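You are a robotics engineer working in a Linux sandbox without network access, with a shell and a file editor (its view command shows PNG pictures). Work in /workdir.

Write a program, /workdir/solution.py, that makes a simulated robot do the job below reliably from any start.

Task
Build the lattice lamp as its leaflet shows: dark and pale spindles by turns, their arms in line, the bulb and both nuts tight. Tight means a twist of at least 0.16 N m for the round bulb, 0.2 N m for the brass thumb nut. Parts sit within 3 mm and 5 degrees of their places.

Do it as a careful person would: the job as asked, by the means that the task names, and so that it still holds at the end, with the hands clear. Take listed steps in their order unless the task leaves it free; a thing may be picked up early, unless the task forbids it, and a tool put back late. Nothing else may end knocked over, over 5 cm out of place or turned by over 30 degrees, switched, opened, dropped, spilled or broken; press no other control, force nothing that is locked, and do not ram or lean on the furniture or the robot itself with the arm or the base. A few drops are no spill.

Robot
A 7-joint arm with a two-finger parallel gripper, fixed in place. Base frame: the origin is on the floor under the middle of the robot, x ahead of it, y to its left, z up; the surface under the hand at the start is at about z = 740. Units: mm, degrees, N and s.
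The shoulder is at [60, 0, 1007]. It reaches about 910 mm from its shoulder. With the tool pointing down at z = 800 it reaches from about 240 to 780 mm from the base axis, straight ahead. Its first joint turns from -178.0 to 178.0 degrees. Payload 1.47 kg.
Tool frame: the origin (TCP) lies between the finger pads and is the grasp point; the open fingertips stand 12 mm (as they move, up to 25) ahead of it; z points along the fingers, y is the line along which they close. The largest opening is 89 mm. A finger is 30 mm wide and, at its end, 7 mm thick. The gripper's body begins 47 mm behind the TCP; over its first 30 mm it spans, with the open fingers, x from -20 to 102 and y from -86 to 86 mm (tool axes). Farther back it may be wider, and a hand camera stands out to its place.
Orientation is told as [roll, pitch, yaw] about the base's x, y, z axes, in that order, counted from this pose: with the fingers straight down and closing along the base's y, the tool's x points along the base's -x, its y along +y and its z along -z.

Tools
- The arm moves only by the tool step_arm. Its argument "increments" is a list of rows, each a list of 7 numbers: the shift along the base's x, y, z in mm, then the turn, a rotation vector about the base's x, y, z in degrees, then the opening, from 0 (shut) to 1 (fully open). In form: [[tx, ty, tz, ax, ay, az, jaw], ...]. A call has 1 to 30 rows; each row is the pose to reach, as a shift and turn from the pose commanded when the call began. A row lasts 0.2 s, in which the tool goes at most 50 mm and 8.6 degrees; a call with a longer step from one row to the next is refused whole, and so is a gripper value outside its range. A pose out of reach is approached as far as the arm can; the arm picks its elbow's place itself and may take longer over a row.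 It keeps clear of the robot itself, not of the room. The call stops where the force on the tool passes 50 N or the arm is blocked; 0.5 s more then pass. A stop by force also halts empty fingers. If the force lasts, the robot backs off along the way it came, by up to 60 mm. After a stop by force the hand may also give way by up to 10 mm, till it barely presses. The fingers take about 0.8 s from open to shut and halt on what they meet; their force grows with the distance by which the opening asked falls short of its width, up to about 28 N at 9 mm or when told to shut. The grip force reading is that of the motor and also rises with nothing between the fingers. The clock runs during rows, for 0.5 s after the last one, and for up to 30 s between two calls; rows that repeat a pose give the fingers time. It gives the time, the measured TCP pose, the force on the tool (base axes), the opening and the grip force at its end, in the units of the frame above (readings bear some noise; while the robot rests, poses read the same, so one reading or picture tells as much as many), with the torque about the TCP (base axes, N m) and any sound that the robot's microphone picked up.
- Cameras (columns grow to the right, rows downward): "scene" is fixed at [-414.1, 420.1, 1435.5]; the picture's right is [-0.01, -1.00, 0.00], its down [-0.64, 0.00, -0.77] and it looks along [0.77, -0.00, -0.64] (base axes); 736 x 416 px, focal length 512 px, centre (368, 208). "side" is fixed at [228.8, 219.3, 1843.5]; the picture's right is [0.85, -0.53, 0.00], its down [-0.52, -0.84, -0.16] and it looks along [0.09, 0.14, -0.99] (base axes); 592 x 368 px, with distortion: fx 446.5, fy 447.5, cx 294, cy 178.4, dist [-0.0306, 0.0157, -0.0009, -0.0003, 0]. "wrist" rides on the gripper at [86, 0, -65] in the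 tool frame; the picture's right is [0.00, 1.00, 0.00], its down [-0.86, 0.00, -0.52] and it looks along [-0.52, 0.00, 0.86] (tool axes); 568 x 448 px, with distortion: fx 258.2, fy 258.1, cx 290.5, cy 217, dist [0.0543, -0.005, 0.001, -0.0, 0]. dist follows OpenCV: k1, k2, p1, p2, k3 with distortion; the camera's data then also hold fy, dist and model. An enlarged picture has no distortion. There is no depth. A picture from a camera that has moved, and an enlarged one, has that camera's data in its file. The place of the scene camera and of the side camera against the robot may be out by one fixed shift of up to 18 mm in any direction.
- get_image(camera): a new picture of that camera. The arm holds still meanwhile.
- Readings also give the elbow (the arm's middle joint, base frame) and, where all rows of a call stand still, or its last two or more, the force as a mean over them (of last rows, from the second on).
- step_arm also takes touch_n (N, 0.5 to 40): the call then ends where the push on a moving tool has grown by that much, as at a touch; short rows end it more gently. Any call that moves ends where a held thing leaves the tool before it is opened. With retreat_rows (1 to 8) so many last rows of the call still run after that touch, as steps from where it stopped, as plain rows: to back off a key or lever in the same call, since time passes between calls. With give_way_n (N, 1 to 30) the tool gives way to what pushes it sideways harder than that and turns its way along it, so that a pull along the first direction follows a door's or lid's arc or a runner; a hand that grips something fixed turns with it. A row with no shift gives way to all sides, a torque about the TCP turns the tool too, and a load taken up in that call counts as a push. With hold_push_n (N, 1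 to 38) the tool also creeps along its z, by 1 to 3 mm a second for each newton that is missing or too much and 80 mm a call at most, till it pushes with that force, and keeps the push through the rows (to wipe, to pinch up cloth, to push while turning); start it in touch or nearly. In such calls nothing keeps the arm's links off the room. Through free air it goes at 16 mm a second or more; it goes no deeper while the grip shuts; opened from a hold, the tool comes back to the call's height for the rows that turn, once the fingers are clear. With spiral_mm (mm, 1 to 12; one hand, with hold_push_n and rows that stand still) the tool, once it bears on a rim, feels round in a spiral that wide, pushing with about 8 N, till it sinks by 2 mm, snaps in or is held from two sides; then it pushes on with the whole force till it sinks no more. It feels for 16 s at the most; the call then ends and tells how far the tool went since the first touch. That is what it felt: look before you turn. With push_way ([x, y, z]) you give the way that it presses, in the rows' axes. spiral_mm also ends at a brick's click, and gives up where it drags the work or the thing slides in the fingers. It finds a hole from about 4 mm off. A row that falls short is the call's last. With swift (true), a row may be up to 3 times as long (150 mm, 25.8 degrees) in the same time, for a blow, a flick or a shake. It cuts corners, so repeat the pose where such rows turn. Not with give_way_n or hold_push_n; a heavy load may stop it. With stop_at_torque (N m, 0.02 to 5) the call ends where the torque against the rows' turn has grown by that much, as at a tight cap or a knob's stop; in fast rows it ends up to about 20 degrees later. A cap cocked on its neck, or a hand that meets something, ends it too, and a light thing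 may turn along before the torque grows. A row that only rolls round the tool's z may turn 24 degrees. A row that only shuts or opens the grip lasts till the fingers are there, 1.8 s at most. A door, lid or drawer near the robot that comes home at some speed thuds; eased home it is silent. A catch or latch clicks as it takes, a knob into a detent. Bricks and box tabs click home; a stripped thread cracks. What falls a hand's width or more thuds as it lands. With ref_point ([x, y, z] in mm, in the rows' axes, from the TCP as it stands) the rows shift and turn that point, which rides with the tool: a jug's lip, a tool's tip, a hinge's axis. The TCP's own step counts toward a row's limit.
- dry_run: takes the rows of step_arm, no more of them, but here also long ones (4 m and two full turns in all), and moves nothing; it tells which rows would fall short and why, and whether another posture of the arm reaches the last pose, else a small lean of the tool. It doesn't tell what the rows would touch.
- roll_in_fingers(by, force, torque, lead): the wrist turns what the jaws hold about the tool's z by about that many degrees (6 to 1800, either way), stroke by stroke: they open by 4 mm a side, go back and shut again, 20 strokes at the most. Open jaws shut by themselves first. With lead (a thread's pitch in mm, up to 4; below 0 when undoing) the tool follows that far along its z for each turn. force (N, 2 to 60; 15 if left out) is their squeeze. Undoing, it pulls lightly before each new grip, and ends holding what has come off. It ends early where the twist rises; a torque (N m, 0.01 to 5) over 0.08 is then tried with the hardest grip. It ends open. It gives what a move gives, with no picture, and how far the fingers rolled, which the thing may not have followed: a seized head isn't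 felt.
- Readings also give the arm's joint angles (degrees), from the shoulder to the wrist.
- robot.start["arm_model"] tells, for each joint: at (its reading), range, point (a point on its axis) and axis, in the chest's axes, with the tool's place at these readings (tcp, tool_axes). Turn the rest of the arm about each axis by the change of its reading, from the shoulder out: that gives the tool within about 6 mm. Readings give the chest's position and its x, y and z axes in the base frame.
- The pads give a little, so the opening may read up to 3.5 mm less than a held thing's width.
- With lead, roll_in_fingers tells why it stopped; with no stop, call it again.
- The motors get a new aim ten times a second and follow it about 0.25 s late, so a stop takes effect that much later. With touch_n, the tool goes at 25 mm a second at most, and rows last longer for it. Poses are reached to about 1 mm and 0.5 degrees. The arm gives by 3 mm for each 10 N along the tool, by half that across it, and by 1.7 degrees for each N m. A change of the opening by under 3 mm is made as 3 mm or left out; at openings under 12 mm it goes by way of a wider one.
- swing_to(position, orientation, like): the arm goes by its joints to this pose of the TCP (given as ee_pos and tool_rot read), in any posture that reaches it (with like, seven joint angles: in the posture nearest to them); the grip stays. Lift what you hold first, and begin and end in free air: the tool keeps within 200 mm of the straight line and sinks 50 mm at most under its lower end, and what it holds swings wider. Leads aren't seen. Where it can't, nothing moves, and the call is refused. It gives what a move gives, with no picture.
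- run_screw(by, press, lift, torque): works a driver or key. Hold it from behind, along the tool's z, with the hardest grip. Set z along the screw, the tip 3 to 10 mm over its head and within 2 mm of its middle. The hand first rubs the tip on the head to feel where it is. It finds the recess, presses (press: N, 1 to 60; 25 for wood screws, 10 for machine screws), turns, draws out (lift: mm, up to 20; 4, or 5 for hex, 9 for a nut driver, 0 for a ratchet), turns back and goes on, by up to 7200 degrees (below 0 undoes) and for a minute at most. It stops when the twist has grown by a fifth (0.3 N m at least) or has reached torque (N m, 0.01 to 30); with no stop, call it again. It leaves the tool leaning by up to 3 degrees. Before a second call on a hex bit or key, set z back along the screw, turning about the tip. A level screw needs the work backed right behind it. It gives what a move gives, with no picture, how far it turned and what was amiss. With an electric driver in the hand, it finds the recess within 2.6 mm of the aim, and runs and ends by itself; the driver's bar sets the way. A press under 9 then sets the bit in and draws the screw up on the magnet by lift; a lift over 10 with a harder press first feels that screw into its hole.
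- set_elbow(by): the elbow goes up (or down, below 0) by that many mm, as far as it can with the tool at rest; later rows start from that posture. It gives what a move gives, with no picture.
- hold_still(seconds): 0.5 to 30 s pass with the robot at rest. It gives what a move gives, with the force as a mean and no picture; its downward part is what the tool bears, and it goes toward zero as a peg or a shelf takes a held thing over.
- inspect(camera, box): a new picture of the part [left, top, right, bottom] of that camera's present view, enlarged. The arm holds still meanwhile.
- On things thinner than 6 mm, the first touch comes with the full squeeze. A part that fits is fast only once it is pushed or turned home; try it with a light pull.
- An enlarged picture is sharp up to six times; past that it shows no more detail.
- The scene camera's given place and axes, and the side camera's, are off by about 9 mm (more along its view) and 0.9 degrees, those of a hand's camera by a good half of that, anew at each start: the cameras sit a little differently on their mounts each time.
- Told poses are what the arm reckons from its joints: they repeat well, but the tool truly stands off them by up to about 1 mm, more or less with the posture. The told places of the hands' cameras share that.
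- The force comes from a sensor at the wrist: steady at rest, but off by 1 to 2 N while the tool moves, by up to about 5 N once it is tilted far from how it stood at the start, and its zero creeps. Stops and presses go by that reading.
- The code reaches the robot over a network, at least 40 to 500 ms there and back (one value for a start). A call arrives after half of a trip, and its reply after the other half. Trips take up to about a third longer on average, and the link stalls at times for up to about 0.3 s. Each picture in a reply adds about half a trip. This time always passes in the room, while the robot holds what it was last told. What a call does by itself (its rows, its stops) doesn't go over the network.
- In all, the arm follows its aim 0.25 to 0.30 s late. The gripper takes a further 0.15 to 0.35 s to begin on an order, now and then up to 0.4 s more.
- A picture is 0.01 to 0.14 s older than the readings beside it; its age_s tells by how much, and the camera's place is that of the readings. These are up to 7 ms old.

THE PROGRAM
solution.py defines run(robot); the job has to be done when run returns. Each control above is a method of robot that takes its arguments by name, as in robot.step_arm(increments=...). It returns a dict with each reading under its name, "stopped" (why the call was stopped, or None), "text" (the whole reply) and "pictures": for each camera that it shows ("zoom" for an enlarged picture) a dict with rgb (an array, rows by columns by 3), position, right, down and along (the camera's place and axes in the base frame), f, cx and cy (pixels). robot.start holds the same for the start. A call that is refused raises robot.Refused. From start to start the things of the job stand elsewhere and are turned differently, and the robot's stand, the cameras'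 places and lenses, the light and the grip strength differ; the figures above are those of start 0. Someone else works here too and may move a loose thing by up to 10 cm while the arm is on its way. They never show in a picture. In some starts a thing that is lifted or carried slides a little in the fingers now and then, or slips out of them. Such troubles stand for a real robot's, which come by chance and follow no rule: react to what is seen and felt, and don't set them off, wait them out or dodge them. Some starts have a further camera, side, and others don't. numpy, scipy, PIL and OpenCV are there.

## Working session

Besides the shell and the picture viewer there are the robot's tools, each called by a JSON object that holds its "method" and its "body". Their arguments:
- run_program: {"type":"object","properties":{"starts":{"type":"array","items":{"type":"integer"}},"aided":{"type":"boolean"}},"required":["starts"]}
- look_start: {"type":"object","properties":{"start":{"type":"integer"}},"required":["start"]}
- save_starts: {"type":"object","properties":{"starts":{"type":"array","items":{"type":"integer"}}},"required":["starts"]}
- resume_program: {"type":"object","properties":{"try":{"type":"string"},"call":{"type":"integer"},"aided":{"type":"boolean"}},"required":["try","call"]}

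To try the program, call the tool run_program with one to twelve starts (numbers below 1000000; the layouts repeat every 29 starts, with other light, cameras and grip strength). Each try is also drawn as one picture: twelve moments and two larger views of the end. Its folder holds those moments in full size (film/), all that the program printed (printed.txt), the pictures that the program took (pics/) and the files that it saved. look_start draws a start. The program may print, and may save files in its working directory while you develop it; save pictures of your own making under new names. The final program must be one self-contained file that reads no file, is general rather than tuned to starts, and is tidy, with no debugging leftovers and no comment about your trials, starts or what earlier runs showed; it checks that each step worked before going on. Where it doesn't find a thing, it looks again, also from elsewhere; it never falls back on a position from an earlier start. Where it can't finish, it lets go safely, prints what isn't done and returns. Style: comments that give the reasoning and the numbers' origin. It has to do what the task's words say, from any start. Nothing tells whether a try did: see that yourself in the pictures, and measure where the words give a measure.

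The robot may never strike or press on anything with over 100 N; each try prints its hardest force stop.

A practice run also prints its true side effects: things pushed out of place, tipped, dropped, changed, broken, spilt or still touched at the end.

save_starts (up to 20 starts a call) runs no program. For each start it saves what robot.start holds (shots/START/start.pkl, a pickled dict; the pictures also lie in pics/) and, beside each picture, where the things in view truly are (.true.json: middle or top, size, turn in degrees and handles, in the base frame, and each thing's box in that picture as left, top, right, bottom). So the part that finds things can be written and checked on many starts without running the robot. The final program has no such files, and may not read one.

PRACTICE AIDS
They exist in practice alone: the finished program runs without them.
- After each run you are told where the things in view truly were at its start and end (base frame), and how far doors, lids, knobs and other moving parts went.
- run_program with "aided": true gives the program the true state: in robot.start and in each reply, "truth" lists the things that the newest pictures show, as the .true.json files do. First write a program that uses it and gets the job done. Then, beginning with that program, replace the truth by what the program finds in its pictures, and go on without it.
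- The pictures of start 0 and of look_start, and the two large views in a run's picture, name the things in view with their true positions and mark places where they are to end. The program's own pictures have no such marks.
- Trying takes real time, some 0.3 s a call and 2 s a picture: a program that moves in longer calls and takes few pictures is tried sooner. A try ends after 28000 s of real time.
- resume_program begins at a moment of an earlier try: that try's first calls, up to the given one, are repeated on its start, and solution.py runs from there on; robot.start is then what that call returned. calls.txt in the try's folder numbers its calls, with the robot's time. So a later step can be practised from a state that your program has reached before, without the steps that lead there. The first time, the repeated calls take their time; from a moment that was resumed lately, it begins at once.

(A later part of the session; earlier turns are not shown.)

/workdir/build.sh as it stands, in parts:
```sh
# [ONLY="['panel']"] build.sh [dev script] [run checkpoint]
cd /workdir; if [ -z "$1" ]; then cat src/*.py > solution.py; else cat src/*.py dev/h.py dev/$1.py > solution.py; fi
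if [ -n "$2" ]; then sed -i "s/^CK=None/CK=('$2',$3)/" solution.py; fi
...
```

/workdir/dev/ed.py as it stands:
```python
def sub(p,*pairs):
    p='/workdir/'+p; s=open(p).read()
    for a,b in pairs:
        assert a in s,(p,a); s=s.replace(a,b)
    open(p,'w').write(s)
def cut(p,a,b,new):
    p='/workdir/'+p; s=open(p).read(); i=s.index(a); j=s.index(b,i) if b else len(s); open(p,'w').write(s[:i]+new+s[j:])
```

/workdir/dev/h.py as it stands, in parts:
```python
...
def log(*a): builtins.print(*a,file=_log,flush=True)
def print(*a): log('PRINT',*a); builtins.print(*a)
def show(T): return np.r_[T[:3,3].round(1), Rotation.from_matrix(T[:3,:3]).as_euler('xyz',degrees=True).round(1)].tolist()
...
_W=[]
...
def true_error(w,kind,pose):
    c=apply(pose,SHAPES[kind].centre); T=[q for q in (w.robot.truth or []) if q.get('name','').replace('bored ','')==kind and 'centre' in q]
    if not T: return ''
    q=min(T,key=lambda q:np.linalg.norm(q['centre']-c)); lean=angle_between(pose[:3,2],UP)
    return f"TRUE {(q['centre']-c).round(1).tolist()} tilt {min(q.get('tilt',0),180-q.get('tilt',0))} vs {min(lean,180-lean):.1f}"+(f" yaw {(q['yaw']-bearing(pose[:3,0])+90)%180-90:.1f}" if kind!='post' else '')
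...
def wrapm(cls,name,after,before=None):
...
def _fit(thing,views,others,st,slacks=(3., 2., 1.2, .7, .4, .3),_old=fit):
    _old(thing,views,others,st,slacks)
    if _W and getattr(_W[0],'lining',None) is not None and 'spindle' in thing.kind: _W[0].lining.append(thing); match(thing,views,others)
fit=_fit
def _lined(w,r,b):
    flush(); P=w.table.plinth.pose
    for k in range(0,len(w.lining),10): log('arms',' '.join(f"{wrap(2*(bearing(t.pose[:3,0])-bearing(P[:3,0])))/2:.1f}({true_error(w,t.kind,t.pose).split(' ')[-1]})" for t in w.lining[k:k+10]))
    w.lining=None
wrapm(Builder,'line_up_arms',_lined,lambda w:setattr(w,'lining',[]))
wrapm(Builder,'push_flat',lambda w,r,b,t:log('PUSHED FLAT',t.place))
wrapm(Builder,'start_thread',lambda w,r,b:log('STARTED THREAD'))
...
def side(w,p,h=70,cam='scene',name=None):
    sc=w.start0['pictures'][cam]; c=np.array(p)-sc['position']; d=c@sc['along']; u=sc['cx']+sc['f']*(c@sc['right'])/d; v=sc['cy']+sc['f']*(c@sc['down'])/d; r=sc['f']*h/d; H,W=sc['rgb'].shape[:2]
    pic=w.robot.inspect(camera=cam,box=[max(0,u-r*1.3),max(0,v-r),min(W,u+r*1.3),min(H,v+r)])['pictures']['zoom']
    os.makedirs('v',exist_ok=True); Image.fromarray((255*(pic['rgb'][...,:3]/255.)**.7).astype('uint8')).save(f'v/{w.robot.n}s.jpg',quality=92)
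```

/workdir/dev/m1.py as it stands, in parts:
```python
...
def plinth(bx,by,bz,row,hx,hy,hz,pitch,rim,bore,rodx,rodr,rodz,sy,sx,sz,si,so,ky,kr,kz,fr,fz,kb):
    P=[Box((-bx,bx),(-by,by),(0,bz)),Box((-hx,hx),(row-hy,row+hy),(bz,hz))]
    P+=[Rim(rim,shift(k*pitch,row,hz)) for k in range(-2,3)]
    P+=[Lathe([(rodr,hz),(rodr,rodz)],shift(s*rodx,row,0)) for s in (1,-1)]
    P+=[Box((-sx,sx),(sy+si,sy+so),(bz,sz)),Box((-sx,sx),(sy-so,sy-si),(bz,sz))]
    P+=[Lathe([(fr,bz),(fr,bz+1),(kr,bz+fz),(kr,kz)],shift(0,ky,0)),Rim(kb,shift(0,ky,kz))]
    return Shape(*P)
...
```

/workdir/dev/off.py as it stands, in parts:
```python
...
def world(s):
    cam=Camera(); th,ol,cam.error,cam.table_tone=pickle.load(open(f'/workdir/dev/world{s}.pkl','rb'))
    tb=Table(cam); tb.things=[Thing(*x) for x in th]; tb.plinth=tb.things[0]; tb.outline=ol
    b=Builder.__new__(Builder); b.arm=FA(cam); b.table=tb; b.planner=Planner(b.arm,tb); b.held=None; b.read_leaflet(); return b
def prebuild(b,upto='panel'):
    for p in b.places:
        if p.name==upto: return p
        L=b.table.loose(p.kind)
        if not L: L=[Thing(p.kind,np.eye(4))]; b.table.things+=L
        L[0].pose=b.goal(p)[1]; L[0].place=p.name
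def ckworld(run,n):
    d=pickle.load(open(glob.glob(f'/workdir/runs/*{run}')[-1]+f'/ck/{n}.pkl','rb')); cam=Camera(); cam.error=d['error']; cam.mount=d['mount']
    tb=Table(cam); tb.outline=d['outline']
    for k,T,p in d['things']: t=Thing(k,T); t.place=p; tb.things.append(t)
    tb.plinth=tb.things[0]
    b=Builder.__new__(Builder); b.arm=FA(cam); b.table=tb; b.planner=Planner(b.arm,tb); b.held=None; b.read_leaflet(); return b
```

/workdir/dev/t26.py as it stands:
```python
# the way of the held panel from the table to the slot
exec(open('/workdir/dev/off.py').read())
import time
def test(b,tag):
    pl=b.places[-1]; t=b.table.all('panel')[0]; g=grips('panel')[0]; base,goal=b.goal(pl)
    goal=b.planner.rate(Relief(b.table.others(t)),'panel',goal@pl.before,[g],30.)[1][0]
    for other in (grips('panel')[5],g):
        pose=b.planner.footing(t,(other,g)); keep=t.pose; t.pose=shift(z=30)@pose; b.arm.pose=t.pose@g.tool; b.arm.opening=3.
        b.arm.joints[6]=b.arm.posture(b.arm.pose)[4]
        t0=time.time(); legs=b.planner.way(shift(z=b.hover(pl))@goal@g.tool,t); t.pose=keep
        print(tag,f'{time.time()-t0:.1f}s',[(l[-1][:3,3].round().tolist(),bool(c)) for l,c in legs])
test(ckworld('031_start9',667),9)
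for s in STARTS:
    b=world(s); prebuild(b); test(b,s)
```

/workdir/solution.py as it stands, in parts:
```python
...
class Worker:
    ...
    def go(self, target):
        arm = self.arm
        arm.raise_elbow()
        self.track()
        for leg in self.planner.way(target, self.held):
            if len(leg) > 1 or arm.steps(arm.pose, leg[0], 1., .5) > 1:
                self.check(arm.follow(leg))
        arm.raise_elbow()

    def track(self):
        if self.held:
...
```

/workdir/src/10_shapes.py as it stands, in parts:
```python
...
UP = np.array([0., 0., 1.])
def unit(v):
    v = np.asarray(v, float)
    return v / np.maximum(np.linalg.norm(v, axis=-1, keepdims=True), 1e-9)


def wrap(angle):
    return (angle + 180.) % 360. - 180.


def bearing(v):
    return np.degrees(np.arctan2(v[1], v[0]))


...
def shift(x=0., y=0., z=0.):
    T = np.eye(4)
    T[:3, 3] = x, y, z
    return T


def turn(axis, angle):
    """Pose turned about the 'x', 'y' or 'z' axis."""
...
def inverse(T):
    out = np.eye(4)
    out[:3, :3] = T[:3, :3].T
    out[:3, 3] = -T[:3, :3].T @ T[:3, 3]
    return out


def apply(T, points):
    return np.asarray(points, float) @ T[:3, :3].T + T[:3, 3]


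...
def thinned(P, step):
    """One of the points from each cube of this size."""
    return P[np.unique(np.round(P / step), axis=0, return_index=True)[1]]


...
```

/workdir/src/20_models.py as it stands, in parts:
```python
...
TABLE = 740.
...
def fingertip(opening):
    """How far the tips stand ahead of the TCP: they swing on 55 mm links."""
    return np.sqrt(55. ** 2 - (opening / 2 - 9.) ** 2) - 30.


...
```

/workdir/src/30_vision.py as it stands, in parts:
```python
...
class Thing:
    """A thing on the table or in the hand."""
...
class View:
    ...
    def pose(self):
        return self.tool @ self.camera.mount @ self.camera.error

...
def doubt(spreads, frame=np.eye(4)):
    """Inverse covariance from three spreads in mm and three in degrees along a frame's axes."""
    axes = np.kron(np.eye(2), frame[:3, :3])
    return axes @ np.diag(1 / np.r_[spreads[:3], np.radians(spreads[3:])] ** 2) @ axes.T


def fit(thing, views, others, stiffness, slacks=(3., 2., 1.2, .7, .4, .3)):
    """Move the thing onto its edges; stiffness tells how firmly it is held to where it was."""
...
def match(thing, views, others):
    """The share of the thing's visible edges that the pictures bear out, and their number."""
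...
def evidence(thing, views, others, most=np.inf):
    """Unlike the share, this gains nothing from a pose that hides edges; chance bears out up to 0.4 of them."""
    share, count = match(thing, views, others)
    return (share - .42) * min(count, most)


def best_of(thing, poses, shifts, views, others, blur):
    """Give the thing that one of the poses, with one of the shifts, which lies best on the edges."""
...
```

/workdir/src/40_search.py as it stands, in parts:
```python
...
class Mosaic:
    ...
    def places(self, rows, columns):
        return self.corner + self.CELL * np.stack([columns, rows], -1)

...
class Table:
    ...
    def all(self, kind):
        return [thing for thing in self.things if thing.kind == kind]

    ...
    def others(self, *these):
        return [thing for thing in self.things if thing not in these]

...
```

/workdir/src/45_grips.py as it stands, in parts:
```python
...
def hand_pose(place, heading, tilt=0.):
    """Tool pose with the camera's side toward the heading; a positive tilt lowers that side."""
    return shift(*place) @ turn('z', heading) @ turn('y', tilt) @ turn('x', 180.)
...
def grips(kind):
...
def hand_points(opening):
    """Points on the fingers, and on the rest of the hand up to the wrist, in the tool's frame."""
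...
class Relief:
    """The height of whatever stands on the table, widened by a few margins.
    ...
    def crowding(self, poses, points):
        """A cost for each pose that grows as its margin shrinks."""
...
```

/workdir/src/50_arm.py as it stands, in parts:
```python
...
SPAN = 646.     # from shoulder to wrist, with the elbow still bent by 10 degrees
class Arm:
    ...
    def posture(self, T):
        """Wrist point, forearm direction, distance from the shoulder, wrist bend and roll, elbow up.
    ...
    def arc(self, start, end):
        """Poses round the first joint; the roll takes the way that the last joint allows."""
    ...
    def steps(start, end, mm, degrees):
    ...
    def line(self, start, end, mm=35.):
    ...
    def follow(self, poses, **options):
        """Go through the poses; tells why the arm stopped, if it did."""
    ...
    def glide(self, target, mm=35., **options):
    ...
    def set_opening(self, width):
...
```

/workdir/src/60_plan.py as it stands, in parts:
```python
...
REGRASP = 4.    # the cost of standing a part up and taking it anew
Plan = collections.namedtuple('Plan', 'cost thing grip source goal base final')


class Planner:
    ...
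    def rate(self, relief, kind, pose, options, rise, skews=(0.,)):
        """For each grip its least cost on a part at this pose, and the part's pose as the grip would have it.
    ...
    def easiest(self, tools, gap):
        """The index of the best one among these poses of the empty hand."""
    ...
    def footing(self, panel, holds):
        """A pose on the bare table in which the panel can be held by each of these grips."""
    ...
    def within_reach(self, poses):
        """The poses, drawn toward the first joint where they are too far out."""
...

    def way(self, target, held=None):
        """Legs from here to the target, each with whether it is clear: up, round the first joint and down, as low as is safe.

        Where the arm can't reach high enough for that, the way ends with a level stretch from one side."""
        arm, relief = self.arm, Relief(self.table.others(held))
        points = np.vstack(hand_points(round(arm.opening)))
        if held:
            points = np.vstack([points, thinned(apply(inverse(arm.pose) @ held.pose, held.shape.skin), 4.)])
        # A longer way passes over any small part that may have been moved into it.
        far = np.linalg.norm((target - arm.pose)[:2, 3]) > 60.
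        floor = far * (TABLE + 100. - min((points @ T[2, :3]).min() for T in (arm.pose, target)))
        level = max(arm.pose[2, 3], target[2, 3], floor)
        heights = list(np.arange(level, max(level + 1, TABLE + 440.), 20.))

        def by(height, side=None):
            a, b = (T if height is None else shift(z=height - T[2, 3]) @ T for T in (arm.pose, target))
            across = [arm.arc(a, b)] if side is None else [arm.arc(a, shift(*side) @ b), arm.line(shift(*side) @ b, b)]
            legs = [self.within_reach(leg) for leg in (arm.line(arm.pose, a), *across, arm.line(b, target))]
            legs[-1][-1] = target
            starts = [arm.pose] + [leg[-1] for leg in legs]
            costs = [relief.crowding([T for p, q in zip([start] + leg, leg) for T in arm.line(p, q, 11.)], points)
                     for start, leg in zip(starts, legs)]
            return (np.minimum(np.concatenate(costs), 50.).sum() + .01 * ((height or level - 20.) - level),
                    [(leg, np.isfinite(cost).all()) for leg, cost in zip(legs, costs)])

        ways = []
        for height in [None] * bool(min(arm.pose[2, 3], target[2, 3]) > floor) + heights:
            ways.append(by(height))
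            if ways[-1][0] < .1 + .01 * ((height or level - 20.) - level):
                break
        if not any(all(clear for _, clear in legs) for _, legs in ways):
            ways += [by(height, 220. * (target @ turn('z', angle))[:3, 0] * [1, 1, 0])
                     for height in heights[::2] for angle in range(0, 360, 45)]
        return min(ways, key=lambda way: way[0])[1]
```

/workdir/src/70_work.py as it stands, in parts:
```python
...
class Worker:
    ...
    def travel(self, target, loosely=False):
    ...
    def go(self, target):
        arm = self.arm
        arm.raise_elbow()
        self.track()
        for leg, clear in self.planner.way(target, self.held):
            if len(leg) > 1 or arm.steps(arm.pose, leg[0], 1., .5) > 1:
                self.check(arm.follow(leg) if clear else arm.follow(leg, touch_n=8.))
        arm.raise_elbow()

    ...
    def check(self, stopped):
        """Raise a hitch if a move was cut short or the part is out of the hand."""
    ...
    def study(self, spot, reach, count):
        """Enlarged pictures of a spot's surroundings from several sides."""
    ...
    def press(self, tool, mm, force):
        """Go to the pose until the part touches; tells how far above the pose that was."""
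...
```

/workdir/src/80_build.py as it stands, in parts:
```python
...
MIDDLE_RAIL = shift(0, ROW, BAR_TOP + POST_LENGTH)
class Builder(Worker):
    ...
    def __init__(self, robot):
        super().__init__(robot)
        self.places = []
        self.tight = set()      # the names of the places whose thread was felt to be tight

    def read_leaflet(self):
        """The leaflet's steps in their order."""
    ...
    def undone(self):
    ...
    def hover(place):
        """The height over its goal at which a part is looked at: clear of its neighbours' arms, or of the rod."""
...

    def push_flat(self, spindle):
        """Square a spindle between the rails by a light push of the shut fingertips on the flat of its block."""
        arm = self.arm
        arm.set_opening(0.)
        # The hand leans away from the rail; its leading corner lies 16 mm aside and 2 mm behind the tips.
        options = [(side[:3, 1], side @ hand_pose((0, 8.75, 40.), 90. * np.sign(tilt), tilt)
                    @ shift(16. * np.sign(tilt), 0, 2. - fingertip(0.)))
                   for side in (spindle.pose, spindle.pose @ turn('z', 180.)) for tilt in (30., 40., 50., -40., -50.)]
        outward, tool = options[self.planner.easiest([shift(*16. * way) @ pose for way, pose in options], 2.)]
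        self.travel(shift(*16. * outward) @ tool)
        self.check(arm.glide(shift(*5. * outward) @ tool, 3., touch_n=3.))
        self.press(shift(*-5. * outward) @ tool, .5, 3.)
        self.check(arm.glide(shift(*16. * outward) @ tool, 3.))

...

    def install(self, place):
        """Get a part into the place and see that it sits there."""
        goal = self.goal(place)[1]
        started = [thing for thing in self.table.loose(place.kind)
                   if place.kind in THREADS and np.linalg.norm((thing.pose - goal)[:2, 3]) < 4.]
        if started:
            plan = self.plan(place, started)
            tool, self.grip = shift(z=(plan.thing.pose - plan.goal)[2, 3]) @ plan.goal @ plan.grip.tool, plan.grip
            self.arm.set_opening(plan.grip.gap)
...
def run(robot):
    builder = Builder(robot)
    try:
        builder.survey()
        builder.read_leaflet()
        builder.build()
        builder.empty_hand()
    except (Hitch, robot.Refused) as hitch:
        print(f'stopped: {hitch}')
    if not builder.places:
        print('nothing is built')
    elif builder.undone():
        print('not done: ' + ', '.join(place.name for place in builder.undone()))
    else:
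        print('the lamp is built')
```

```bash
cd /workdir && cat > /tmp/e.py <<'E'
exec(open('dev/ed.py').read())
s=open('src/60_plan.py').read()
s=s[:s.index('    def way(self, target, held=None):')]+'''    def way(self, target, held=None):
        """Legs from here to the target: up, round the first joint and down, as low as is safe.

        Where the arm can't reach high enough for that, the way may end with a level stretch from one side.
        Each leg is a list of poses, with whether the way to that pose is narrow."""
        arm, relief = self.arm, Relief(self.table.others(held))
        points = np.vstack(hand_points(round(arm.opening)))
        if held:
            points = np.vstack([points, thinned(apply(inverse(arm.pose) @ held.pose, held.shape.skin), 4.)])
        # A longer way passes over any small part that may have been moved into it.
        far = np.linalg.norm((target - arm.pose)[:2, 3]) > 60.
        floor = far * (TABLE + 100. - min((points @ T[2, :3]).min() for T in (arm.pose, target)))
        level = max(arm.pose[2, 3], target[2, 3], floor)
        heights = list(np.arange(level, max(level + 1, TABLE + 440.), 20.))

        def by(height, side=None):
            a, b = (T if height is None else shift(z=height - T[2, 3]) @ T for T in (arm.pose, target))
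            across = [arm.arc(a, b)] if side is None else [arm.arc(a, shift(*side) @ b), arm.line(shift(*side) @ b, b)]
            legs = [self.within_reach(leg) for leg in (arm.line(arm.pose, a), *across, arm.line(b, target))]
            legs[-1][-1] = target
            poses = [arm.pose] + sum(legs, [])
            rows = [np.minimum(relief.crowding(arm.line(p, q, 11.), points), 6.) for p, q in zip(poses, poses[1:])]
            narrow = (row.max() > 1. for row in rows)
            return (sum((row + row ** 3).sum() for row in rows), .01 * ((height or level - 20.) - level),
                    [list(zip(leg, narrow)) for leg in legs])

        ways = []
        for height in [None] * bool(min(arm.pose[2, 3], target[2, 3]) > floor) + heights:
            ways.append(by(height))
            if ways[-1][0] < .1:
                break
        if min(way[0] for way in ways) > 8. and arm.posture(shift(z=heights[-1] - target[2, 3]) @ target)[2] > SPAN:
            ways += [by(height, 220. * unit((target @ turn('z', angle))[:2, 0]))
                     for height in heights[::2] for angle in range(0, 360, 45)]
        return min(ways, key=lambda way: way[0] + way[1])[2]
'''
open('src/60_plan.py','w').write(s)
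sub('src/70_work.py',('''        for leg, clear in self.planner.way(target, self.held):
            if len(leg) > 1 or arm.steps(arm.pose, leg[0], 1., .5) > 1:
                self.check(arm.follow(leg) if clear else arm.follow(leg, touch_n=8.))
''','''        for leg in self.planner.way(target, self.held):
            for narrow, rows in itertools.groupby(leg, key=lambda row: row[1]):
                poses = [row[0] for row in rows]
                if len(poses) > 1 or arm.steps(arm.pose, poses[0], 1., .5) > 1:
                    self.check(arm.follow(poses, touch_n=10.) if narrow else arm.follow(poses))
'''))
sub('dev/t26.py',("[(l[-1][:3,3].round().tolist(),bool(c)) for l,c in legs]","[(l[-1][0][:3,3].round().tolist(),''.join('.N'[int(r[1])] for r in l)) for l in legs]"))
E
python3 /tmp/e.py; python3 dev/t26.py
```

```text
9 5.6s [([410.0, 341.0, 1162.0], '.......'), ([443.0, 416.0, 1162.0], '....'), ([476.0, 451.0, 955.0], '.N...N')]
9 5.5s [([410.0, 341.0, 1162.0], '.......'), ([443.0, 416.0, 1162.0], '....'), ([476.0, 451.0, 955.0], '.N...N')]
1 0.8s [([305.0, 420.0, 1062.0], '....'), ([489.0, 366.0, 1062.0], '.....'), ([489.0, 366.0, 957.0], '...N')]
1 0.7s [([305.0, 455.0, 1062.0], '....'), ([489.0, 366.0, 1062.0], '......'), ([489.0, 366.0, 957.0], '...N')]
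2 0.7s [([669.0, 154.0, 1042.0], '....'), ([566.0, -60.0, 1042.0], '.......'), ([566.0, -60.0, 956.0], '..N')]
2 0.7s [([669.0, 154.0, 1042.0], '....'), ([566.0, -60.0, 1042.0], '.......'), ([566.0, -60.0, 956.0], '..N')]
4 0.7s [([626.0, 307.0, 1062.0], '....'), ([456.0, 240.0, 1062.0], '.....'), ([456.0, 240.0, 956.0], '...N')]
4 0.7s [([626.0, 307.0, 1062.0], '....'), ([456.0, 240.0, 1062.0], '.....'), ([456.0, 240.0, 956.0], '...N')]
8 0.7s [([416.0, 552.0, 1042.0], '....'), ([482.0, 252.0, 1042.0], '.........'), ([482.0, 252.0, 956.0], '..N')]
8 0.7s [([411.0, 541.0, 1062.0], '....'), ([482.0, 252.0, 1062.0], '........'), ([482.0, 252.0, 956.0], '...N')]
10 0.7s [([620.0, 175.0, 1062.0], '....'), ([614.0, 326.0, 1062.0], '.......'), ([630.0, 335.0, 957.0], '..N')]
10 5.1s [([410.0, 385.0, 1162.0], '.......'), ([557.0, 292.0, 1162.0], '.......'), ([630.0, 335.0, 957.0], '.N...N')]
13 0.7s [([578.0, 291.0, 1142.0], '.......'), ([381.0, 410.0, 1142.0], '.......'), ([381.0, 410.0, 956.0], '.....N')]
13 0.7s [([578.0, 291.0, 1142.0], '.......'), ([381.0, 410.0, 1142.0], '.......'), ([381.0, 410.0, 956.0], '.....N')]
14 0.8s [([130.0, 621.0, 1042.0], '....'), ([517.0, 325.0, 1042.0], '.............'), ([517.0, 325.0, 956.0], '..N')]
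14 0.8s [([130.0, 621.0, 1042.0], '....'), ([517.0, 325.0, 1042.0], '.............'), ([517.0, 325.0, 956.0], '..N')]
17 5.4s [([94.0, 635.0, 1082.0], '.....'), ([418.0, 505.0, 1082.0], '...........'), ([488.0, 387.0, 1082.0], '.......'), ([488.0, 387.0, 957.0], '...N')]
17 5.6s [([94.0, 635.0, 1082.0], '.....'), ([418.0, 505.0, 1082.0], '...........'), ([488.0, 387.0, 1082.0], '.......'), ([488.0, 387.0, 957.0], '...N')]
18 0.8s [([620.0, -105.0, 1142.0], '.......'), ([497.0, -26.0, 1142.0], '....'), ([497.0, -26.0, 956.0], '.....N')]
18 0.8s [([620.0, -105.0, 1142.0], '.......'), ([497.0, -26.0, 1142.0], '....'), ([497.0, -26.0, 956.0], '.....N')]
19 5.6s [([95.0, 656.0, 1042.0], '....'), ([584.0, 369.0, 1042.0], '.....................'), ([575.0, 259.0, 1042.0], '.......'), ([575.0, 259.0, 956.0], '..N')]
19 5.4s [([95.0, 656.0, 1042.0], '....'), ([584.0, 369.0, 1042.0], '.....................'), ([575.0, 259.0, 1042.0], '.......'), ([575.0, 259.0, 956.0], '..N')]
```

```bash
cd /workdir && cat > /tmp/e.py <<'E'
exec(open('dev/ed.py').read())
s=open('src/60_plan.py').read()
s=s[:s.index('    def way(self, target, held=None):')]+'''    def way(self, target, held=None):
        """Legs from here to the target; each lists its poses, and whether the way to them is narrow."""
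        arm, relief = self.arm, Relief(self.table.others(held))
        points = np.vstack(hand_points(round(arm.opening)))
        if held:
            points = np.vstack([points, thinned(apply(inverse(arm.pose) @ held.pose, held.shape.skin), 4.)])

        def at(height, pose):
            return pose if height is None else shift(z=height - pose[2, 3]) @ pose

        def rated(start, *legs):
            legs = [self.within_reach(leg) for leg in legs[:-1]] + [self.within_reach(legs[-1])[:-1] + legs[-1][-1:]]
            poses = [start] + sum(legs, [])
            rows = [np.minimum(relief.crowding(arm.line(p, q, 11.), points), 6.) for p, q in zip(poses, poses[1:])]
            narrow = (row.max() > 1. for row in rows)
            return Way(sum((row + row ** 3).sum() for row in rows), [list(zip(leg, narrow)) for leg in legs])

        def overhead(end):
            """Up, round the first joint and down; a longer way clears any small part that may have been moved into it."""
            far = np.linalg.norm((end - arm.pose)[:2, 3]) > 60.
            floor = far * (TABLE + 100. - min((points @ T[2, :3]).min() for T in (arm.pose, end)))
            ways, level = [], max(arm.pose[2, 3], end[2, 3], floor)
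            direct = [None] * bool(min(arm.pose[2, 3], end[2, 3]) > floor)
            for height in direct + list(np.arange(level, max(level + 1, CEILING), 20.)):
                a, b = at(height, arm.pose), at(height, end)
                cost, legs = rated(arm.pose, arm.line(arm.pose, a), arm.arc(a, b), arm.line(b, end))
                ways.append(Way(cost + .2 * len(ways), legs))
                if cost < .1:
                    break
            return min(ways, key=lambda way: way.cost)

        best = overhead(target)
        if best.cost < 10. or arm.posture(at(CEILING, target))[2] < SPAN:
            return best.legs
        # The arm can't reach high enough to come straight down, so a level stretch from one side is tried.
        endings = []
        for height, angle in itertools.product(np.arange(target[2, 3], CEILING, 30.), range(0, 360, 45)):
            b = at(height, target)
            gate = self.within_reach([shift(*230. * unit((target @ turn('z', angle))[:2, 0])) @ b])[0]
            endings.append((rated(gate, arm.line(gate, b), arm.line(b, target)), gate))
        for ending, gate in sorted(endings, key=lambda pair: pair[0].cost)[:3]:
            approach = overhead(gate)
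            best = min(best, Way(approach.cost + ending.cost, approach.legs + ending.legs), key=lambda way: way.cost)
        return best.legs
'''
open('src/60_plan.py','w').write(s)
sub('src/60_plan.py',("Plan = collections.namedtuple('Plan', 'cost thing grip source goal base final')\n","CEILING = TABLE + 440.      # from here the held panel clears the finished lamp\nPlan = collections.namedtuple('Plan', 'cost thing grip source goal base final')\nWay = collections.namedtuple('Way', 'cost legs')\n"))
E
python3 /tmp/e.py; python3 dev/t26.py | awk 'NR%2==0'
```

```text
9 7.4s [([410.0, 341.0, 1162.0], '.......'), ([443.0, 416.0, 1162.0], '....'), ([476.0, 451.0, 955.0], '.N...N')]
1 0.7s [([305.0, 455.0, 1062.0], '....'), ([489.0, 366.0, 1062.0], '......'), ([489.0, 366.0, 957.0], '...N')]
2 0.7s [([669.0, 154.0, 1042.0], '....'), ([566.0, -60.0, 1042.0], '.......'), ([566.0, -60.0, 956.0], '..N')]
4 0.7s [([626.0, 307.0, 1062.0], '....'), ([456.0, 240.0, 1062.0], '.....'), ([456.0, 240.0, 956.0], '...N')]
8 0.7s [([411.0, 541.0, 1062.0], '....'), ([482.0, 252.0, 1062.0], '........'), ([482.0, 252.0, 956.0], '...N')]
10 7.0s [([410.0, 385.0, 1147.0], '.......'), ([604.0, 222.0, 1147.0], '........'), ([660.0, 244.0, 1047.0], '...'), ([620.0, 329.0, 1047.0], '...'), ([630.0, 335.0, 957.0], '..N')]
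13 0.7s [([578.0, 291.0, 1142.0], '.......'), ([381.0, 410.0, 1142.0], '.......'), ([381.0, 410.0, 956.0], '.....N')]
14 0.7s [([130.0, 621.0, 1042.0], '....'), ([517.0, 325.0, 1042.0], '.............'), ([517.0, 325.0, 956.0], '..N')]
17 0.7s [([95.0, 656.0, 1002.0], '...'), ([488.0, 387.0, 1002.0], '.......N.....'), ([488.0, 387.0, 957.0], '.N')]
18 0.7s [([620.0, -105.0, 1142.0], '.......'), ([497.0, -26.0, 1142.0], '....'), ([497.0, -26.0, 956.0], '.....N')]
19 0.8s [([92.0, 596.0, 1142.0], '......'), ([575.0, 259.0, 1142.0], '.....................'), ([575.0, 259.0, 956.0], '.....N')]
```

```bash
cd /workdir && cat > dev/t27.py <<'E'
exec(open('/workdir/dev/off.py').read())
W0=Way
def Way(c,l):
    print(f'{c:.1f}',[(x[-1][0][:3,3].round().astype(int).tolist(),''.join('.N'[int(r[1])] for r in x)) for x in l]) if c<40 else 0; return W0(c,l)
def test(b,tag):
    pl=b.places[-1]; t=b.table.all('panel')[0]; g=grips('panel')[0]; base,goal=b.goal(pl)
    goal=b.planner.rate(Relief(b.table.others(t)),'panel',goal@pl.before,[g],30.)[1][0]
    print('plinth',show(b.table.plinth.pose) if 0 else (b.table.plinth.pose[:3,3].round(),bearing(b.table.plinth.pose[:3,0])))
    pose=b.planner.footing(t,(g,g)); keep=t.pose; t.pose=shift(z=30)@pose; b.arm.pose=t.pose@g.tool; b.arm.opening=3.
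    b.arm.joints[6]=b.arm.posture(b.arm.pose)[4]
    legs=b.planner.way(shift(z=b.hover(pl))@goal@g.tool,t); t.pose=keep
test(ckworld('031_start9',667),9)
b=world(17); prebuild(b); test(b,17)
E
python3 dev/t27.py | cut -c1-200 | awk '!s[$0]++' | head -70
```

```text
plinth (array([533., 410., 739.]), np.float64(-40.13470772768412))
14.0 [([410, 341, 1142], '.......'), ([453, 427, 1142], '....'), ([476, 451, 955], 'NN...N')]
15.4 [([410, 341, 1142], '.......'), ([453, 427, 1142], '....'), ([476, 451, 955], 'NN...N')]
12.3 [([410, 341, 1162], '.......'), ([443, 416, 1162], '....'), ([476, 451, 955], '.N...N')]
13.9 [([410, 341, 1162], '.......'), ([443, 416, 1162], '....'), ([476, 451, 955], '.N...N')]
22.5 [([476, 451, 955], '.....NN'), ([476, 451, 955], 'N')]
11.1 [([476, 451, 985], '.......'), ([476, 451, 955], 'N')]
14.9 [([476, 451, 985], 'NN..'), ([476, 451, 955], 'N')]
12.3 [([476, 451, 1015], '.......'), ([476, 451, 955], '.N')]
6.8 [([476, 451, 1015], '.....'), ([476, 451, 955], '.N')]
5.6 [([476, 451, 1015], '....'), ([476, 451, 955], '.N')]
18.8 [([476, 451, 1015], 'NN.....'), ([476, 451, 955], '.N')]
13.8 [([476, 451, 1045], '.......'), ([476, 451, 955], '..N')]
6.0 [([476, 451, 1045], '....'), ([476, 451, 955], '..N')]
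6.0 [([476, 451, 1045], '.'), ([476, 451, 955], '..N')]
6.8 [([476, 451, 1045], '....'), ([476, 451, 955], '..N')]
13.0 [([476, 451, 1075], '....'), ([476, 451, 955], '...N')]
7.1 [([476, 451, 1075], '.'), ([476, 451, 955], '...N')]
11.5 [([476, 451, 1075], '....'), ([476, 451, 955], '...N')]
10.4 [([470, 444, 1105], 'N'), ([476, 451, 955], '....N')]
33.4 [([455, 429, 1135], '.......'), ([476, 451, 955], 'N....N')]
33.4 [([455, 429, 1135], '....'), ([476, 451, 955], 'N....N')]
33.4 [([455, 429, 1135], '.'), ([476, 451, 955], 'N....N')]
16.4 [([441, 413, 1165], '.......'), ([476, 451, 955], '.N...N')]
16.4 [([441, 413, 1165], '....'), ([476, 451, 955], '.N...N')]
16.4 [([441, 413, 1165], '.'), ([476, 451, 955], '.N...N')]
27.9 [([410, 341, 1165], '.......'), ([435, 417, 1165], '....'), ([487, 475, 1045], '.N..')]
29.1 [([410, 341, 1165], '.......'), ([435, 417, 1165], '....'), ([487, 475, 1045], '.N..')]
35.0 [([410, 341, 1165], '.......'), ([435, 417, 1165], '....'), ([487, 475, 1045], '.N..'), ([476, 451, 1045], '.'), ([476, 451, 955], '..N')]
plinth (array([542., 341., 740.]), np.float64(-45.8235290688336))
9.6 [([95, 656, 1002], '...'), ([488, 387, 1002], '.......N.....'), ([488, 387, 957], '.N')]
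9.6 [([95, 656, 1022], '...'), ([488, 387, 1022], '.......N.....'), ([488, 387, 957], '.N')]
9.8 [([95, 656, 1022], '...'), ([488, 387, 1022], '.......N.....'), ([488, 387, 957], '.N')]
10.8 [([95, 656, 1042], '....'), ([488, 387, 1042], '.......N.....'), ([488, 387, 957], '..N')]
11.2 [([95, 656, 1042], '....'), ([488, 387, 1042], '.......N.....'), ([488, 387, 957], '..N')]
11.9 [([94, 644, 1062], '....'), ([488, 387, 1062], '.......N.....'), ([488, 387, 957], '...N')]
12.5 [([94, 644, 1062], '....'), ([488, 387, 1062], '.......N.....'), ([488, 387, 957], '...N')]
11.9 [([94, 635, 1082], '.....'), ([488, 387, 1082], '.......N.....'), ([488, 387, 957], '...N')]
12.7 [([94, 635, 1082], '.....'), ([488, 387, 1082], '.......N.....'), ([488, 387, 957], '...N')]
13.5 [([93, 623, 1102], '.....'), ([488, 387, 1102], '.......N.....'), ([488, 387, 957], '....N')]
14.5 [([93, 623, 1102], '.....'), ([488, 387, 1102], '.......N.....'), ([488, 387, 957], '....N')]
16.3 [([92, 608, 1122], '......'), ([488, 387, 1122], '.......N.....'), ([488, 387, 957], '....N')]
17.5 [([92, 608, 1122], '......'), ([488, 387, 1122], '.......N.....'), ([488, 387, 957], '....N')]
8.3 [([92, 596, 1142], '......'), ([488, 387, 1142], '.............'), ([488, 387, 957], '.....N')]
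9.7 [([92, 596, 1142], '......'), ([488, 387, 1142], '.............'), ([488, 387, 957], '.....N')]
9.5 [([91, 581, 1162], '.......'), ([479, 379, 1162], '.............'), ([488, 387, 957], '.....N')]
11.1 [([91, 581, 1162], '.......'), ([479, 379, 1162], '.............'), ([488, 387, 957], '.....N')]
```

```bash
cd /workdir && cat > /tmp/e.py <<'E'
exec(open('dev/ed.py').read())
cut('src/60_plan.py',"        endings = []\n","        for ending, gate in",'''        gates = [at(height, target @ turn('z', angle) @ shift(230.) @ turn('z', -angle))
                 for height in np.arange(target[2, 3], CEILING, 30.) for angle in range(0, 360, 30)]
        endings = [(rated(gate, arm.line(gate, at(gate[2, 3], target)), arm.line(at(gate[2, 3], target), target)), gate)
                   for gate in gates if arm.posture(gate)[2] < SPAN]
''')
sub('src/60_plan.py',("ways.append(Way(cost + .2 * len(ways), legs))","ways.append(Way(cost + .1 * len(ways), legs))"),("(row + row ** 3).sum()","(row + 2. * row ** 3).sum()"),("best.cost < 10.","best.cost < 12."))
E
python3 /tmp/e.py; python3 dev/t26.py | awk 'NR%2==0'
```

```text
9 5.8s [([410.0, 341.0, 1162.0], '.......'), ([443.0, 416.0, 1162.0], '....'), ([476.0, 451.0, 955.0], '.N...N')]
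1 0.8s [([305.0, 455.0, 1062.0], '....'), ([489.0, 366.0, 1062.0], '......'), ([489.0, 366.0, 957.0], '...N')]
2 0.8s [([669.0, 154.0, 1042.0], '....'), ([566.0, -60.0, 1042.0], '.......'), ([566.0, -60.0, 956.0], '..N')]
4 0.8s [([626.0, 307.0, 1062.0], '....'), ([456.0, 240.0, 1062.0], '.....'), ([456.0, 240.0, 956.0], '...N')]
8 0.8s [([411.0, 541.0, 1062.0], '....'), ([482.0, 252.0, 1062.0], '........'), ([482.0, 252.0, 956.0], '...N')]
10 4.7s [([410.0, 385.0, 1147.0], '.......'), ([633.0, 102.0, 1147.0], '...........'), ([680.0, 111.0, 1047.0], '...'), ([620.0, 329.0, 1047.0], '.......'), ([630.0, 335.0, 957.0], '..N')]
13 0.8s [([578.0, 291.0, 1142.0], '.......'), ([381.0, 410.0, 1142.0], '.......'), ([381.0, 410.0, 956.0], '.....N')]
14 0.8s [([130.0, 621.0, 1042.0], '....'), ([517.0, 325.0, 1042.0], '.............'), ([517.0, 325.0, 956.0], '..N')]
17 0.8s [([92.0, 596.0, 1142.0], '......'), ([488.0, 387.0, 1142.0], '.............'), ([488.0, 387.0, 957.0], '.....N')]
18 0.8s [([620.0, -105.0, 1142.0], '.......'), ([497.0, -26.0, 1142.0], '....'), ([497.0, -26.0, 956.0], '.....N')]
19 0.9s [([92.0, 596.0, 1142.0], '......'), ([575.0, 259.0, 1142.0], '.....................'), ([575.0, 259.0, 956.0], '.....N')]
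```

```bash
cd /workdir && sed -i 's/^b=world(17).*//' dev/t27.py && python3 dev/t27.py | cut -c1-230 | awk '!s[$0]++' | head -40
```

```text
plinth (array([533., 410., 739.]), np.float64(-40.13470772768412))
18.7 [([410, 341, 1142], '.......'), ([453, 427, 1142], '....'), ([476, 451, 955], 'NN...N')]
19.4 [([410, 341, 1142], '.......'), ([453, 427, 1142], '....'), ([476, 451, 955], 'NN...N')]
15.8 [([410, 341, 1162], '.......'), ([443, 416, 1162], '....'), ([476, 451, 955], '.N...N')]
16.6 [([410, 341, 1162], '.......'), ([443, 416, 1162], '....'), ([476, 451, 955], '.N...N')]
32.4 [([476, 451, 955], '.....NN'), ([476, 451, 955], 'N')]
13.3 [([476, 451, 985], '.......'), ([476, 451, 955], 'N')]
14.7 [([476, 451, 1015], '.......'), ([476, 451, 955], '.N')]
22.5 [([441, 413, 1165], '.......'), ([476, 451, 955], '.N...N')]
3.5 [([410, 341, 1142], '.......'), ([275, 538, 1142], '........'), ([300, 599, 985], '.....')]
4.2 [([410, 341, 1142], '.......'), ([275, 538, 1142], '........'), ([300, 599, 985], '.....')]
3.5 [([410, 341, 1162], '.......'), ([270, 524, 1162], '........'), ([300, 599, 985], '......')]
4.3 [([410, 341, 1162], '.......'), ([270, 524, 1162], '........'), ([300, 599, 985], '......')]
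17.5 [([410, 341, 1142], '.......'), ([275, 538, 1142], '........'), ([300, 599, 985], '.....'), ([476, 451, 985], '.......'), ([476, 451, 955], 'N')]
3.5 [([410, 341, 1135], '......'), ([278, 544, 1135], '........'), ([300, 599, 1015], '....')]
4.1 [([410, 341, 1135], '......'), ([278, 544, 1135], '........'), ([300, 599, 1015], '....')]
2.6 [([410, 341, 1155], '.......'), ([272, 530, 1155], '........'), ([300, 599, 1015], '....')]
3.3 [([410, 341, 1155], '.......'), ([272, 530, 1155], '........'), ([300, 599, 1015], '....')]
6.8 [([410, 341, 1175], '.......'), ([265, 513, 1175], '........'), ([300, 599, 1015], '..N..')]
7.6 [([410, 341, 1175], '.......'), ([265, 513, 1175], '........'), ([300, 599, 1015], '..N..')]
18.0 [([410, 341, 1155], '.......'), ([272, 530, 1155], '........'), ([300, 599, 1015], '....'), ([476, 451, 1015], '.......'), ([476, 451, 955], '.N')]
```

```bash
cd /workdir && cat > /tmp/e.py <<'E'
exec(open('dev/ed.py').read())
sub('src/60_plan.py',("""        # The arm can't reach high enough to come straight down, so a level stretch from one side is tried.
""","""        # The arm can't reach high enough to come straight down, and is least exact when stretched out.
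        # So a level stretch from one side is tried.
        best = best._replace(cost=best.cost + 5.)
"""))
cut('src/80_build.py',"    def push_flat(self, spindle):","    def install(self, place):",'''    def push_flat(self, spindle, yaw):
        """Square a spindle that is turned by the yaw, with a light push of the shut fingertips.

        Their 14 mm wide edge bears on the half of the block that stands out, or on the bead of that arm."""
        arm, aside = self.arm, np.copysign(7. if abs(yaw) < 15. else 14., yaw)
        arm.set_opening(0.)
        # The hand leans away from the rail; its leading corner lies 16 mm aside and 2 mm behind the tips.
        options = [(side[:3, 1], side @ hand_pose((aside, 8.75, 40.), 90. * np.sign(tilt), tilt)
                    @ shift(16. * np.sign(tilt), 0, 2. - fingertip(0.)))
                   for side in (spindle.pose, spindle.pose @ turn('z', 180.)) for tilt in (30., 40., 50., -40., -50.)]
        outward, tool = options[self.planner.easiest([shift(*16. * way) @ pose for way, pose in options], 2.)]
        self.travel(shift(*16. * outward) @ tool)
        self.check(arm.glide(shift(*11. * outward) @ tool, 3., touch_n=3.))
        self.press(shift(*(-5. if abs(yaw) < 15. else -1.) * outward) @ tool, .5, 5.)
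        self.check(arm.glide(shift(*16. * outward) @ tool, 3.))

    def line_up_arms(self):
        """A spindle between the rails may turn while the nuts are put on."""
        table = self.table
        for pushes in range(6):
            views, yaws = self.study(apply(table.plinth.pose, MIDDLE_RAIL[:3, 3] + 10. * UP), 110., 4), {}
            for spindle in table.all('dark spindle') + table.all('pale spindle'):
                seen, others = Thing(spindle.kind, spindle.pose), table.others(spindle)
                turned = [Thing(seen.kind, seen.pose @ turn('z', yaw)) for yaw in range(-88, 89, 8)]
                seen.pose = max(turned, key=lambda trial: evidence(trial, views, others)).pose
                best_of(seen, [seen.pose @ turn('z', yaw) for yaw in range(-8, 9, 4)], np.zeros((1, 3)), views, others, 1.)
                fit(seen, views, others, doubt([1., 1., .5, .5, .5, 5.]), (1.2, .7, .5, .4, .3))
                yaws[spindle] = wrap(2 * bearing((inverse(spindle.pose) @ seen.pose)[:3, 0])) / 2
            # The pictures tell a spindle's turn to about 1.5 degrees.
            self.askew = [spindle for spindle in yaws if abs(yaws[spindle]) > (3. if pushes < 2 else 4.2)]
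            if not self.askew or pushes == 5:
                return
            for spindle in self.askew:
                self.push_flat(spindle, yaws[spindle])

''')
sub('src/80_build.py',("felt to be tight\n","felt to be tight\n        self.askew = []         # the built-in spindles whose arms were last seen out of line\n"),
("""    if not builder.places:
        print('nothing is built')
    elif builder.undone():
        print('not done: ' + ', '.join(place.name for place in builder.undone()))
""","""    undone = [place.name for place in builder.undone()] + [f'arms of {spindle.place}' for spindle in builder.askew]
    if not builder.places:
        print('nothing is built')
    elif undone:
        print('not done: ' + ', '.join(undone))
"""))
sub('dev/h.py',("wrapm(Builder,'push_flat',lambda w,r,b,t:log('PUSHED FLAT',t.place))","wrapm(Builder,'push_flat',lambda w,r,b,t,y:log('PUSHED FLAT',t.place,round(y,1)))"),
("""    if _W and getattr(_W[0],'lining',None) is not None and 'spindle' in thing.kind: _W[0].lining.append(thing); match(thing,views,others)""",
"""    if _W and getattr(_W[0],'lining',None) is not None and 'spindle' in thing.kind: thing.te=true_error(_W[0],thing.kind,thing.pose).split(' ')[-1]; _W[0].lining.append(thing); match(thing,views,others)"""),
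("({true_error(w,t.kind,t.pose).split(' ')[-1]})","({t.te})"))
E
python3 /tmp/e.py; python3 dev/t26.py | awk 'NR%2==0' | head -6; cat src/30_vision.py | sed -n 150,307p
```

```text
9 6.2s [([410.0, 341.0, 1142.0], '.......'), ([275.0, 538.0, 1142.0], '........'), ([300.0, 599.0, 985.0], '.....'), ([476.0, 451.0, 985.0], '.......'), ([476.0, 451.0, 955.0], 'N')]
1 0.9s [([305.0, 455.0, 1062.0], '....'), ([489.0, 366.0, 1062.0], '......'), ([489.0, 366.0, 957.0], '...N')]
2 0.9s [([669.0, 154.0, 1042.0], '....'), ([566.0, -60.0, 1042.0], '.......'), ([566.0, -60.0, 956.0], '..N')]
4 0.9s [([626.0, 307.0, 1062.0], '....'), ([456.0, 240.0, 1062.0], '.....'), ([456.0, 240.0, 956.0], '...N')]
8 0.9s [([411.0, 541.0, 1062.0], '....'), ([482.0, 252.0, 1062.0], '........'), ([482.0, 252.0, 956.0], '...N')]
10 5.0s [([410.0, 385.0, 1147.0], '.......'), ([633.0, 102.0, 1147.0], '...........'), ([680.0, 111.0, 1047.0], '...'), ([620.0, 329.0, 1047.0], '.......'), ([630.0, 335.0, 957.0], '..N')]
        for box in finger_boxes(self.opening, 3.):
            corners = self.project(apply(self.tool @ box.at, box.skin(999.)))[0]
            cv2.fillConvexPoly(mask, cv2.convexHull(corners.astype(np.int32)), 0)
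        return mask


def doubled(normal):
    return np.c_[normal[:, 0] ** 2 - normal[:, 1] ** 2, 2 * normal[:, 0] * normal[:, 1]]


def equations(view, thing, others, slack):
    """Linear equations that tie the thing's and the camera's small motions to the edges seen."""
    X, normal = view.outline(thing.shape, thing.pose, others)
    if len(X) < 6:
        return None
    offset, strength, sigma = view.nearest_edges(X, normal, slack)
    local = apply(inverse(view.pose), X)
    gain = view.f / local[:, 2:] * np.c_[normal, -(normal * local[:, :2]).sum(axis=1) / local[:, 2]]
    world = gain @ view.pose[:3, :3].T
    of_thing = np.c_[world, np.cross(X - thing.centre, world)]
    of_camera = -np.c_[gain, np.cross(local, gain)]
    # Neighbouring points share their errors, so a point counts as 2 px of noise.
    weight = strength / (1 + (offset / sigma) ** 2) ** 2 / np.maximum(sigma, 2.) ** 2
    return of_thing, of_camera, offset, weight


def moved(thing, step):
    """The thing's pose after a shift and a turn about its centre, in base axes."""
    return shift(*thing.centre) @ twist(step) @ shift(*-thing.centre) @ thing.pose


def doubt(spreads, frame=np.eye(4)):
    """Inverse covariance from three spreads in mm and three in degrees along a frame's axes."""
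    axes = np.kron(np.eye(2), frame[:3, :3])
    return axes @ np.diag(1 / np.r_[spreads[:3], np.radians(spreads[3:])] ** 2) @ axes.T


def fit(thing, views, others, stiffness, slacks=(3., 2., 1.2, .7, .4, .3)):
    """Move the thing onto its edges; stiffness tells how firmly it is held to where it was."""
    total = np.zeros(6)
    for slack in slacks:
        H, g = stiffness.copy(), -stiffness @ total
        for view in views:
            rows = equations(view, thing, others, slack)
            if rows:
                J, _, offset, weight = rows
                H += (J.T * weight) @ J
                g += (J.T * weight) @ offset
        step = np.linalg.solve(H, g)
        thing.pose = moved(thing, step)
        total += step


def align(view, landmarks, things):
    """The tool stands off its told pose by a millimetre or so, differently in each posture.  This
    moves the view onto things that are known, so that pictures from several sides agree."""
    stiffness, total = doubt([1.5, 1.5, 1.5, .2, .2, .2]), np.zeros(6)
    for slack in (3., 2., 1.2, .7, .4, .3):
        H, g = stiffness.copy(), -stiffness @ total
        for thing in landmarks:
            rows = equations(view, thing, [other for other in things if other is not thing], slack)
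            if rows:
                _, J, offset, weight = rows
                H += (J.T * weight) @ J
                g += (J.T * weight) @ offset
        step = np.linalg.solve(H, g)
        view.tool = view.pose @ twist(step) @ inverse(view.pose) @ view.tool
        total += step


def match(thing, views, others):
    """The share of the thing's visible edges that the pictures bear out, and their number."""
    hits = count = 0
    for view in views:
        X, normal = view.outline(thing.shape, thing.pose, others)
        if len(X) >= 6:
            offset, strength, sigma = view.nearest_edges(X, normal, .5)
            hits += (strength * np.exp(-.5 * (offset / sigma) ** 2)).sum()
            count += len(X)
    return hits / max(count, 1), count


def evidence(thing, views, others, most=np.inf):
    """Unlike the share, this gains nothing from a pose that hides edges; chance bears out up to 0.4 of them."""
    share, count = match(thing, views, others)
    return (share - .42) * min(count, most)


def best_of(thing, poses, shifts, views, others, blur):
    """Give the thing that one of the poses, with one of the shifts, which lies best on the edges."""
    scores = np.zeros((len(poses), len(shifts)))
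    for k, pose in enumerate(poses):
        count = 0
        for view in views:
            X, normal = view.outline(thing.shape, pose, others, gap=5.)
            if len(X) >= 6:
                uv, depth = view.project(X + shifts[:, None])
                field = sample(view.soft(min(blur * view.f / depth.mean(), 8.)), uv)
                scores[k] += (field * doubled(normal)).sum(axis=(1, 2))
                count += len(X)
        scores[k] /= np.sqrt(count + 20)        # in units of what chance would give
    k, j = np.unravel_index(scores.argmax(), scores.shape)
    thing.pose = shift(*shifts[j]) @ poses[k]


def grid(reach, step):
    """Level shifts within a square."""
    ticks = np.arange(-round(reach / step), round(reach / step) + 1) * step
    return np.array([[x, y, 0.] for x in ticks for y in ticks])


def finger_sightings(views):
    return [(Thing('fingers', view.tool, finger_outline(view.opening)), [view], (), doubt([.01] * 6)) for view in views]


class Camera:
    """Where the hand camera is told to sit on the tool, and how it truly sits against that."""

    def __init__(self, picture, tool):
        told = shift(*picture['position'])
        told[:3, :3] = Rotation.from_matrix(np.array([picture['right'], picture['down'], picture['along']]).T).as_matrix()
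        self.mount = inverse(tool) @ told
        self.f, self.middle = picture['f'], np.array([picture['cx'], picture['cy']])
        self.size = np.array(picture['rgb'].shape[1::-1])
        self.error = np.eye(4)
        self.table_tone = np.array([5.05, .03, .12], np.float32)    # the beige top in average light

    def balance(self, views):
        """Take the table's tone in this light: the commonest one near the usual."""
        tones = np.vstack([view.tone[::6, ::6].reshape(-1, 3) for view in views])
        for width in (1.6, 1.3, 1., .8, .7, .7):
            near = (np.abs(tones - self.table_tone) < width * np.array([.3, .04, .05])).all(axis=1)
            if near.any():
                self.table_tone = np.median(tones[near], axis=0)

    def calibrate(self, sightings, slacks):
        """Fit the error together with things' poses; a sighting is (thing, views, others, stiffness)."""
        size = 6 + 6 * len(sightings)
        prior = np.zeros((size, size))
        prior[:6, :6] = doubt([5, 5, 5, .6, .6, .6])      # the mount's stated scatter
        for k, sighting in enumerate(sightings, 1):
            prior[6 * k:6 * k + 6, 6 * k:6 * k + 6] = sighting[3]
        total = np.r_[untwist(self.error), np.zeros(size - 6)]
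        for slack in slacks:
            H, g = prior.copy(), -prior @ total
            for k, (thing, views, others, _) in enumerate(sightings, 1):
                index = np.r_[0:6, 6 * k:6 * k + 6]
                for view in views:
                    rows = equations(view, thing, others, slack)
                    if rows:
                        J, weight = np.c_[rows[1], rows[0]], rows[3]
                        H[np.ix_(index, index)] += (J.T * weight) @ J
                        g[index] += (J.T * weight) @ rows[2]
            step = np.linalg.solve(H, g)
            total += step
            self.error = self.error @ twist(step[:6])
            for k, sighting in enumerate(sightings, 1):
                sighting[0].pose = moved(sighting[0], step[6 * k:6 * k + 6])
```

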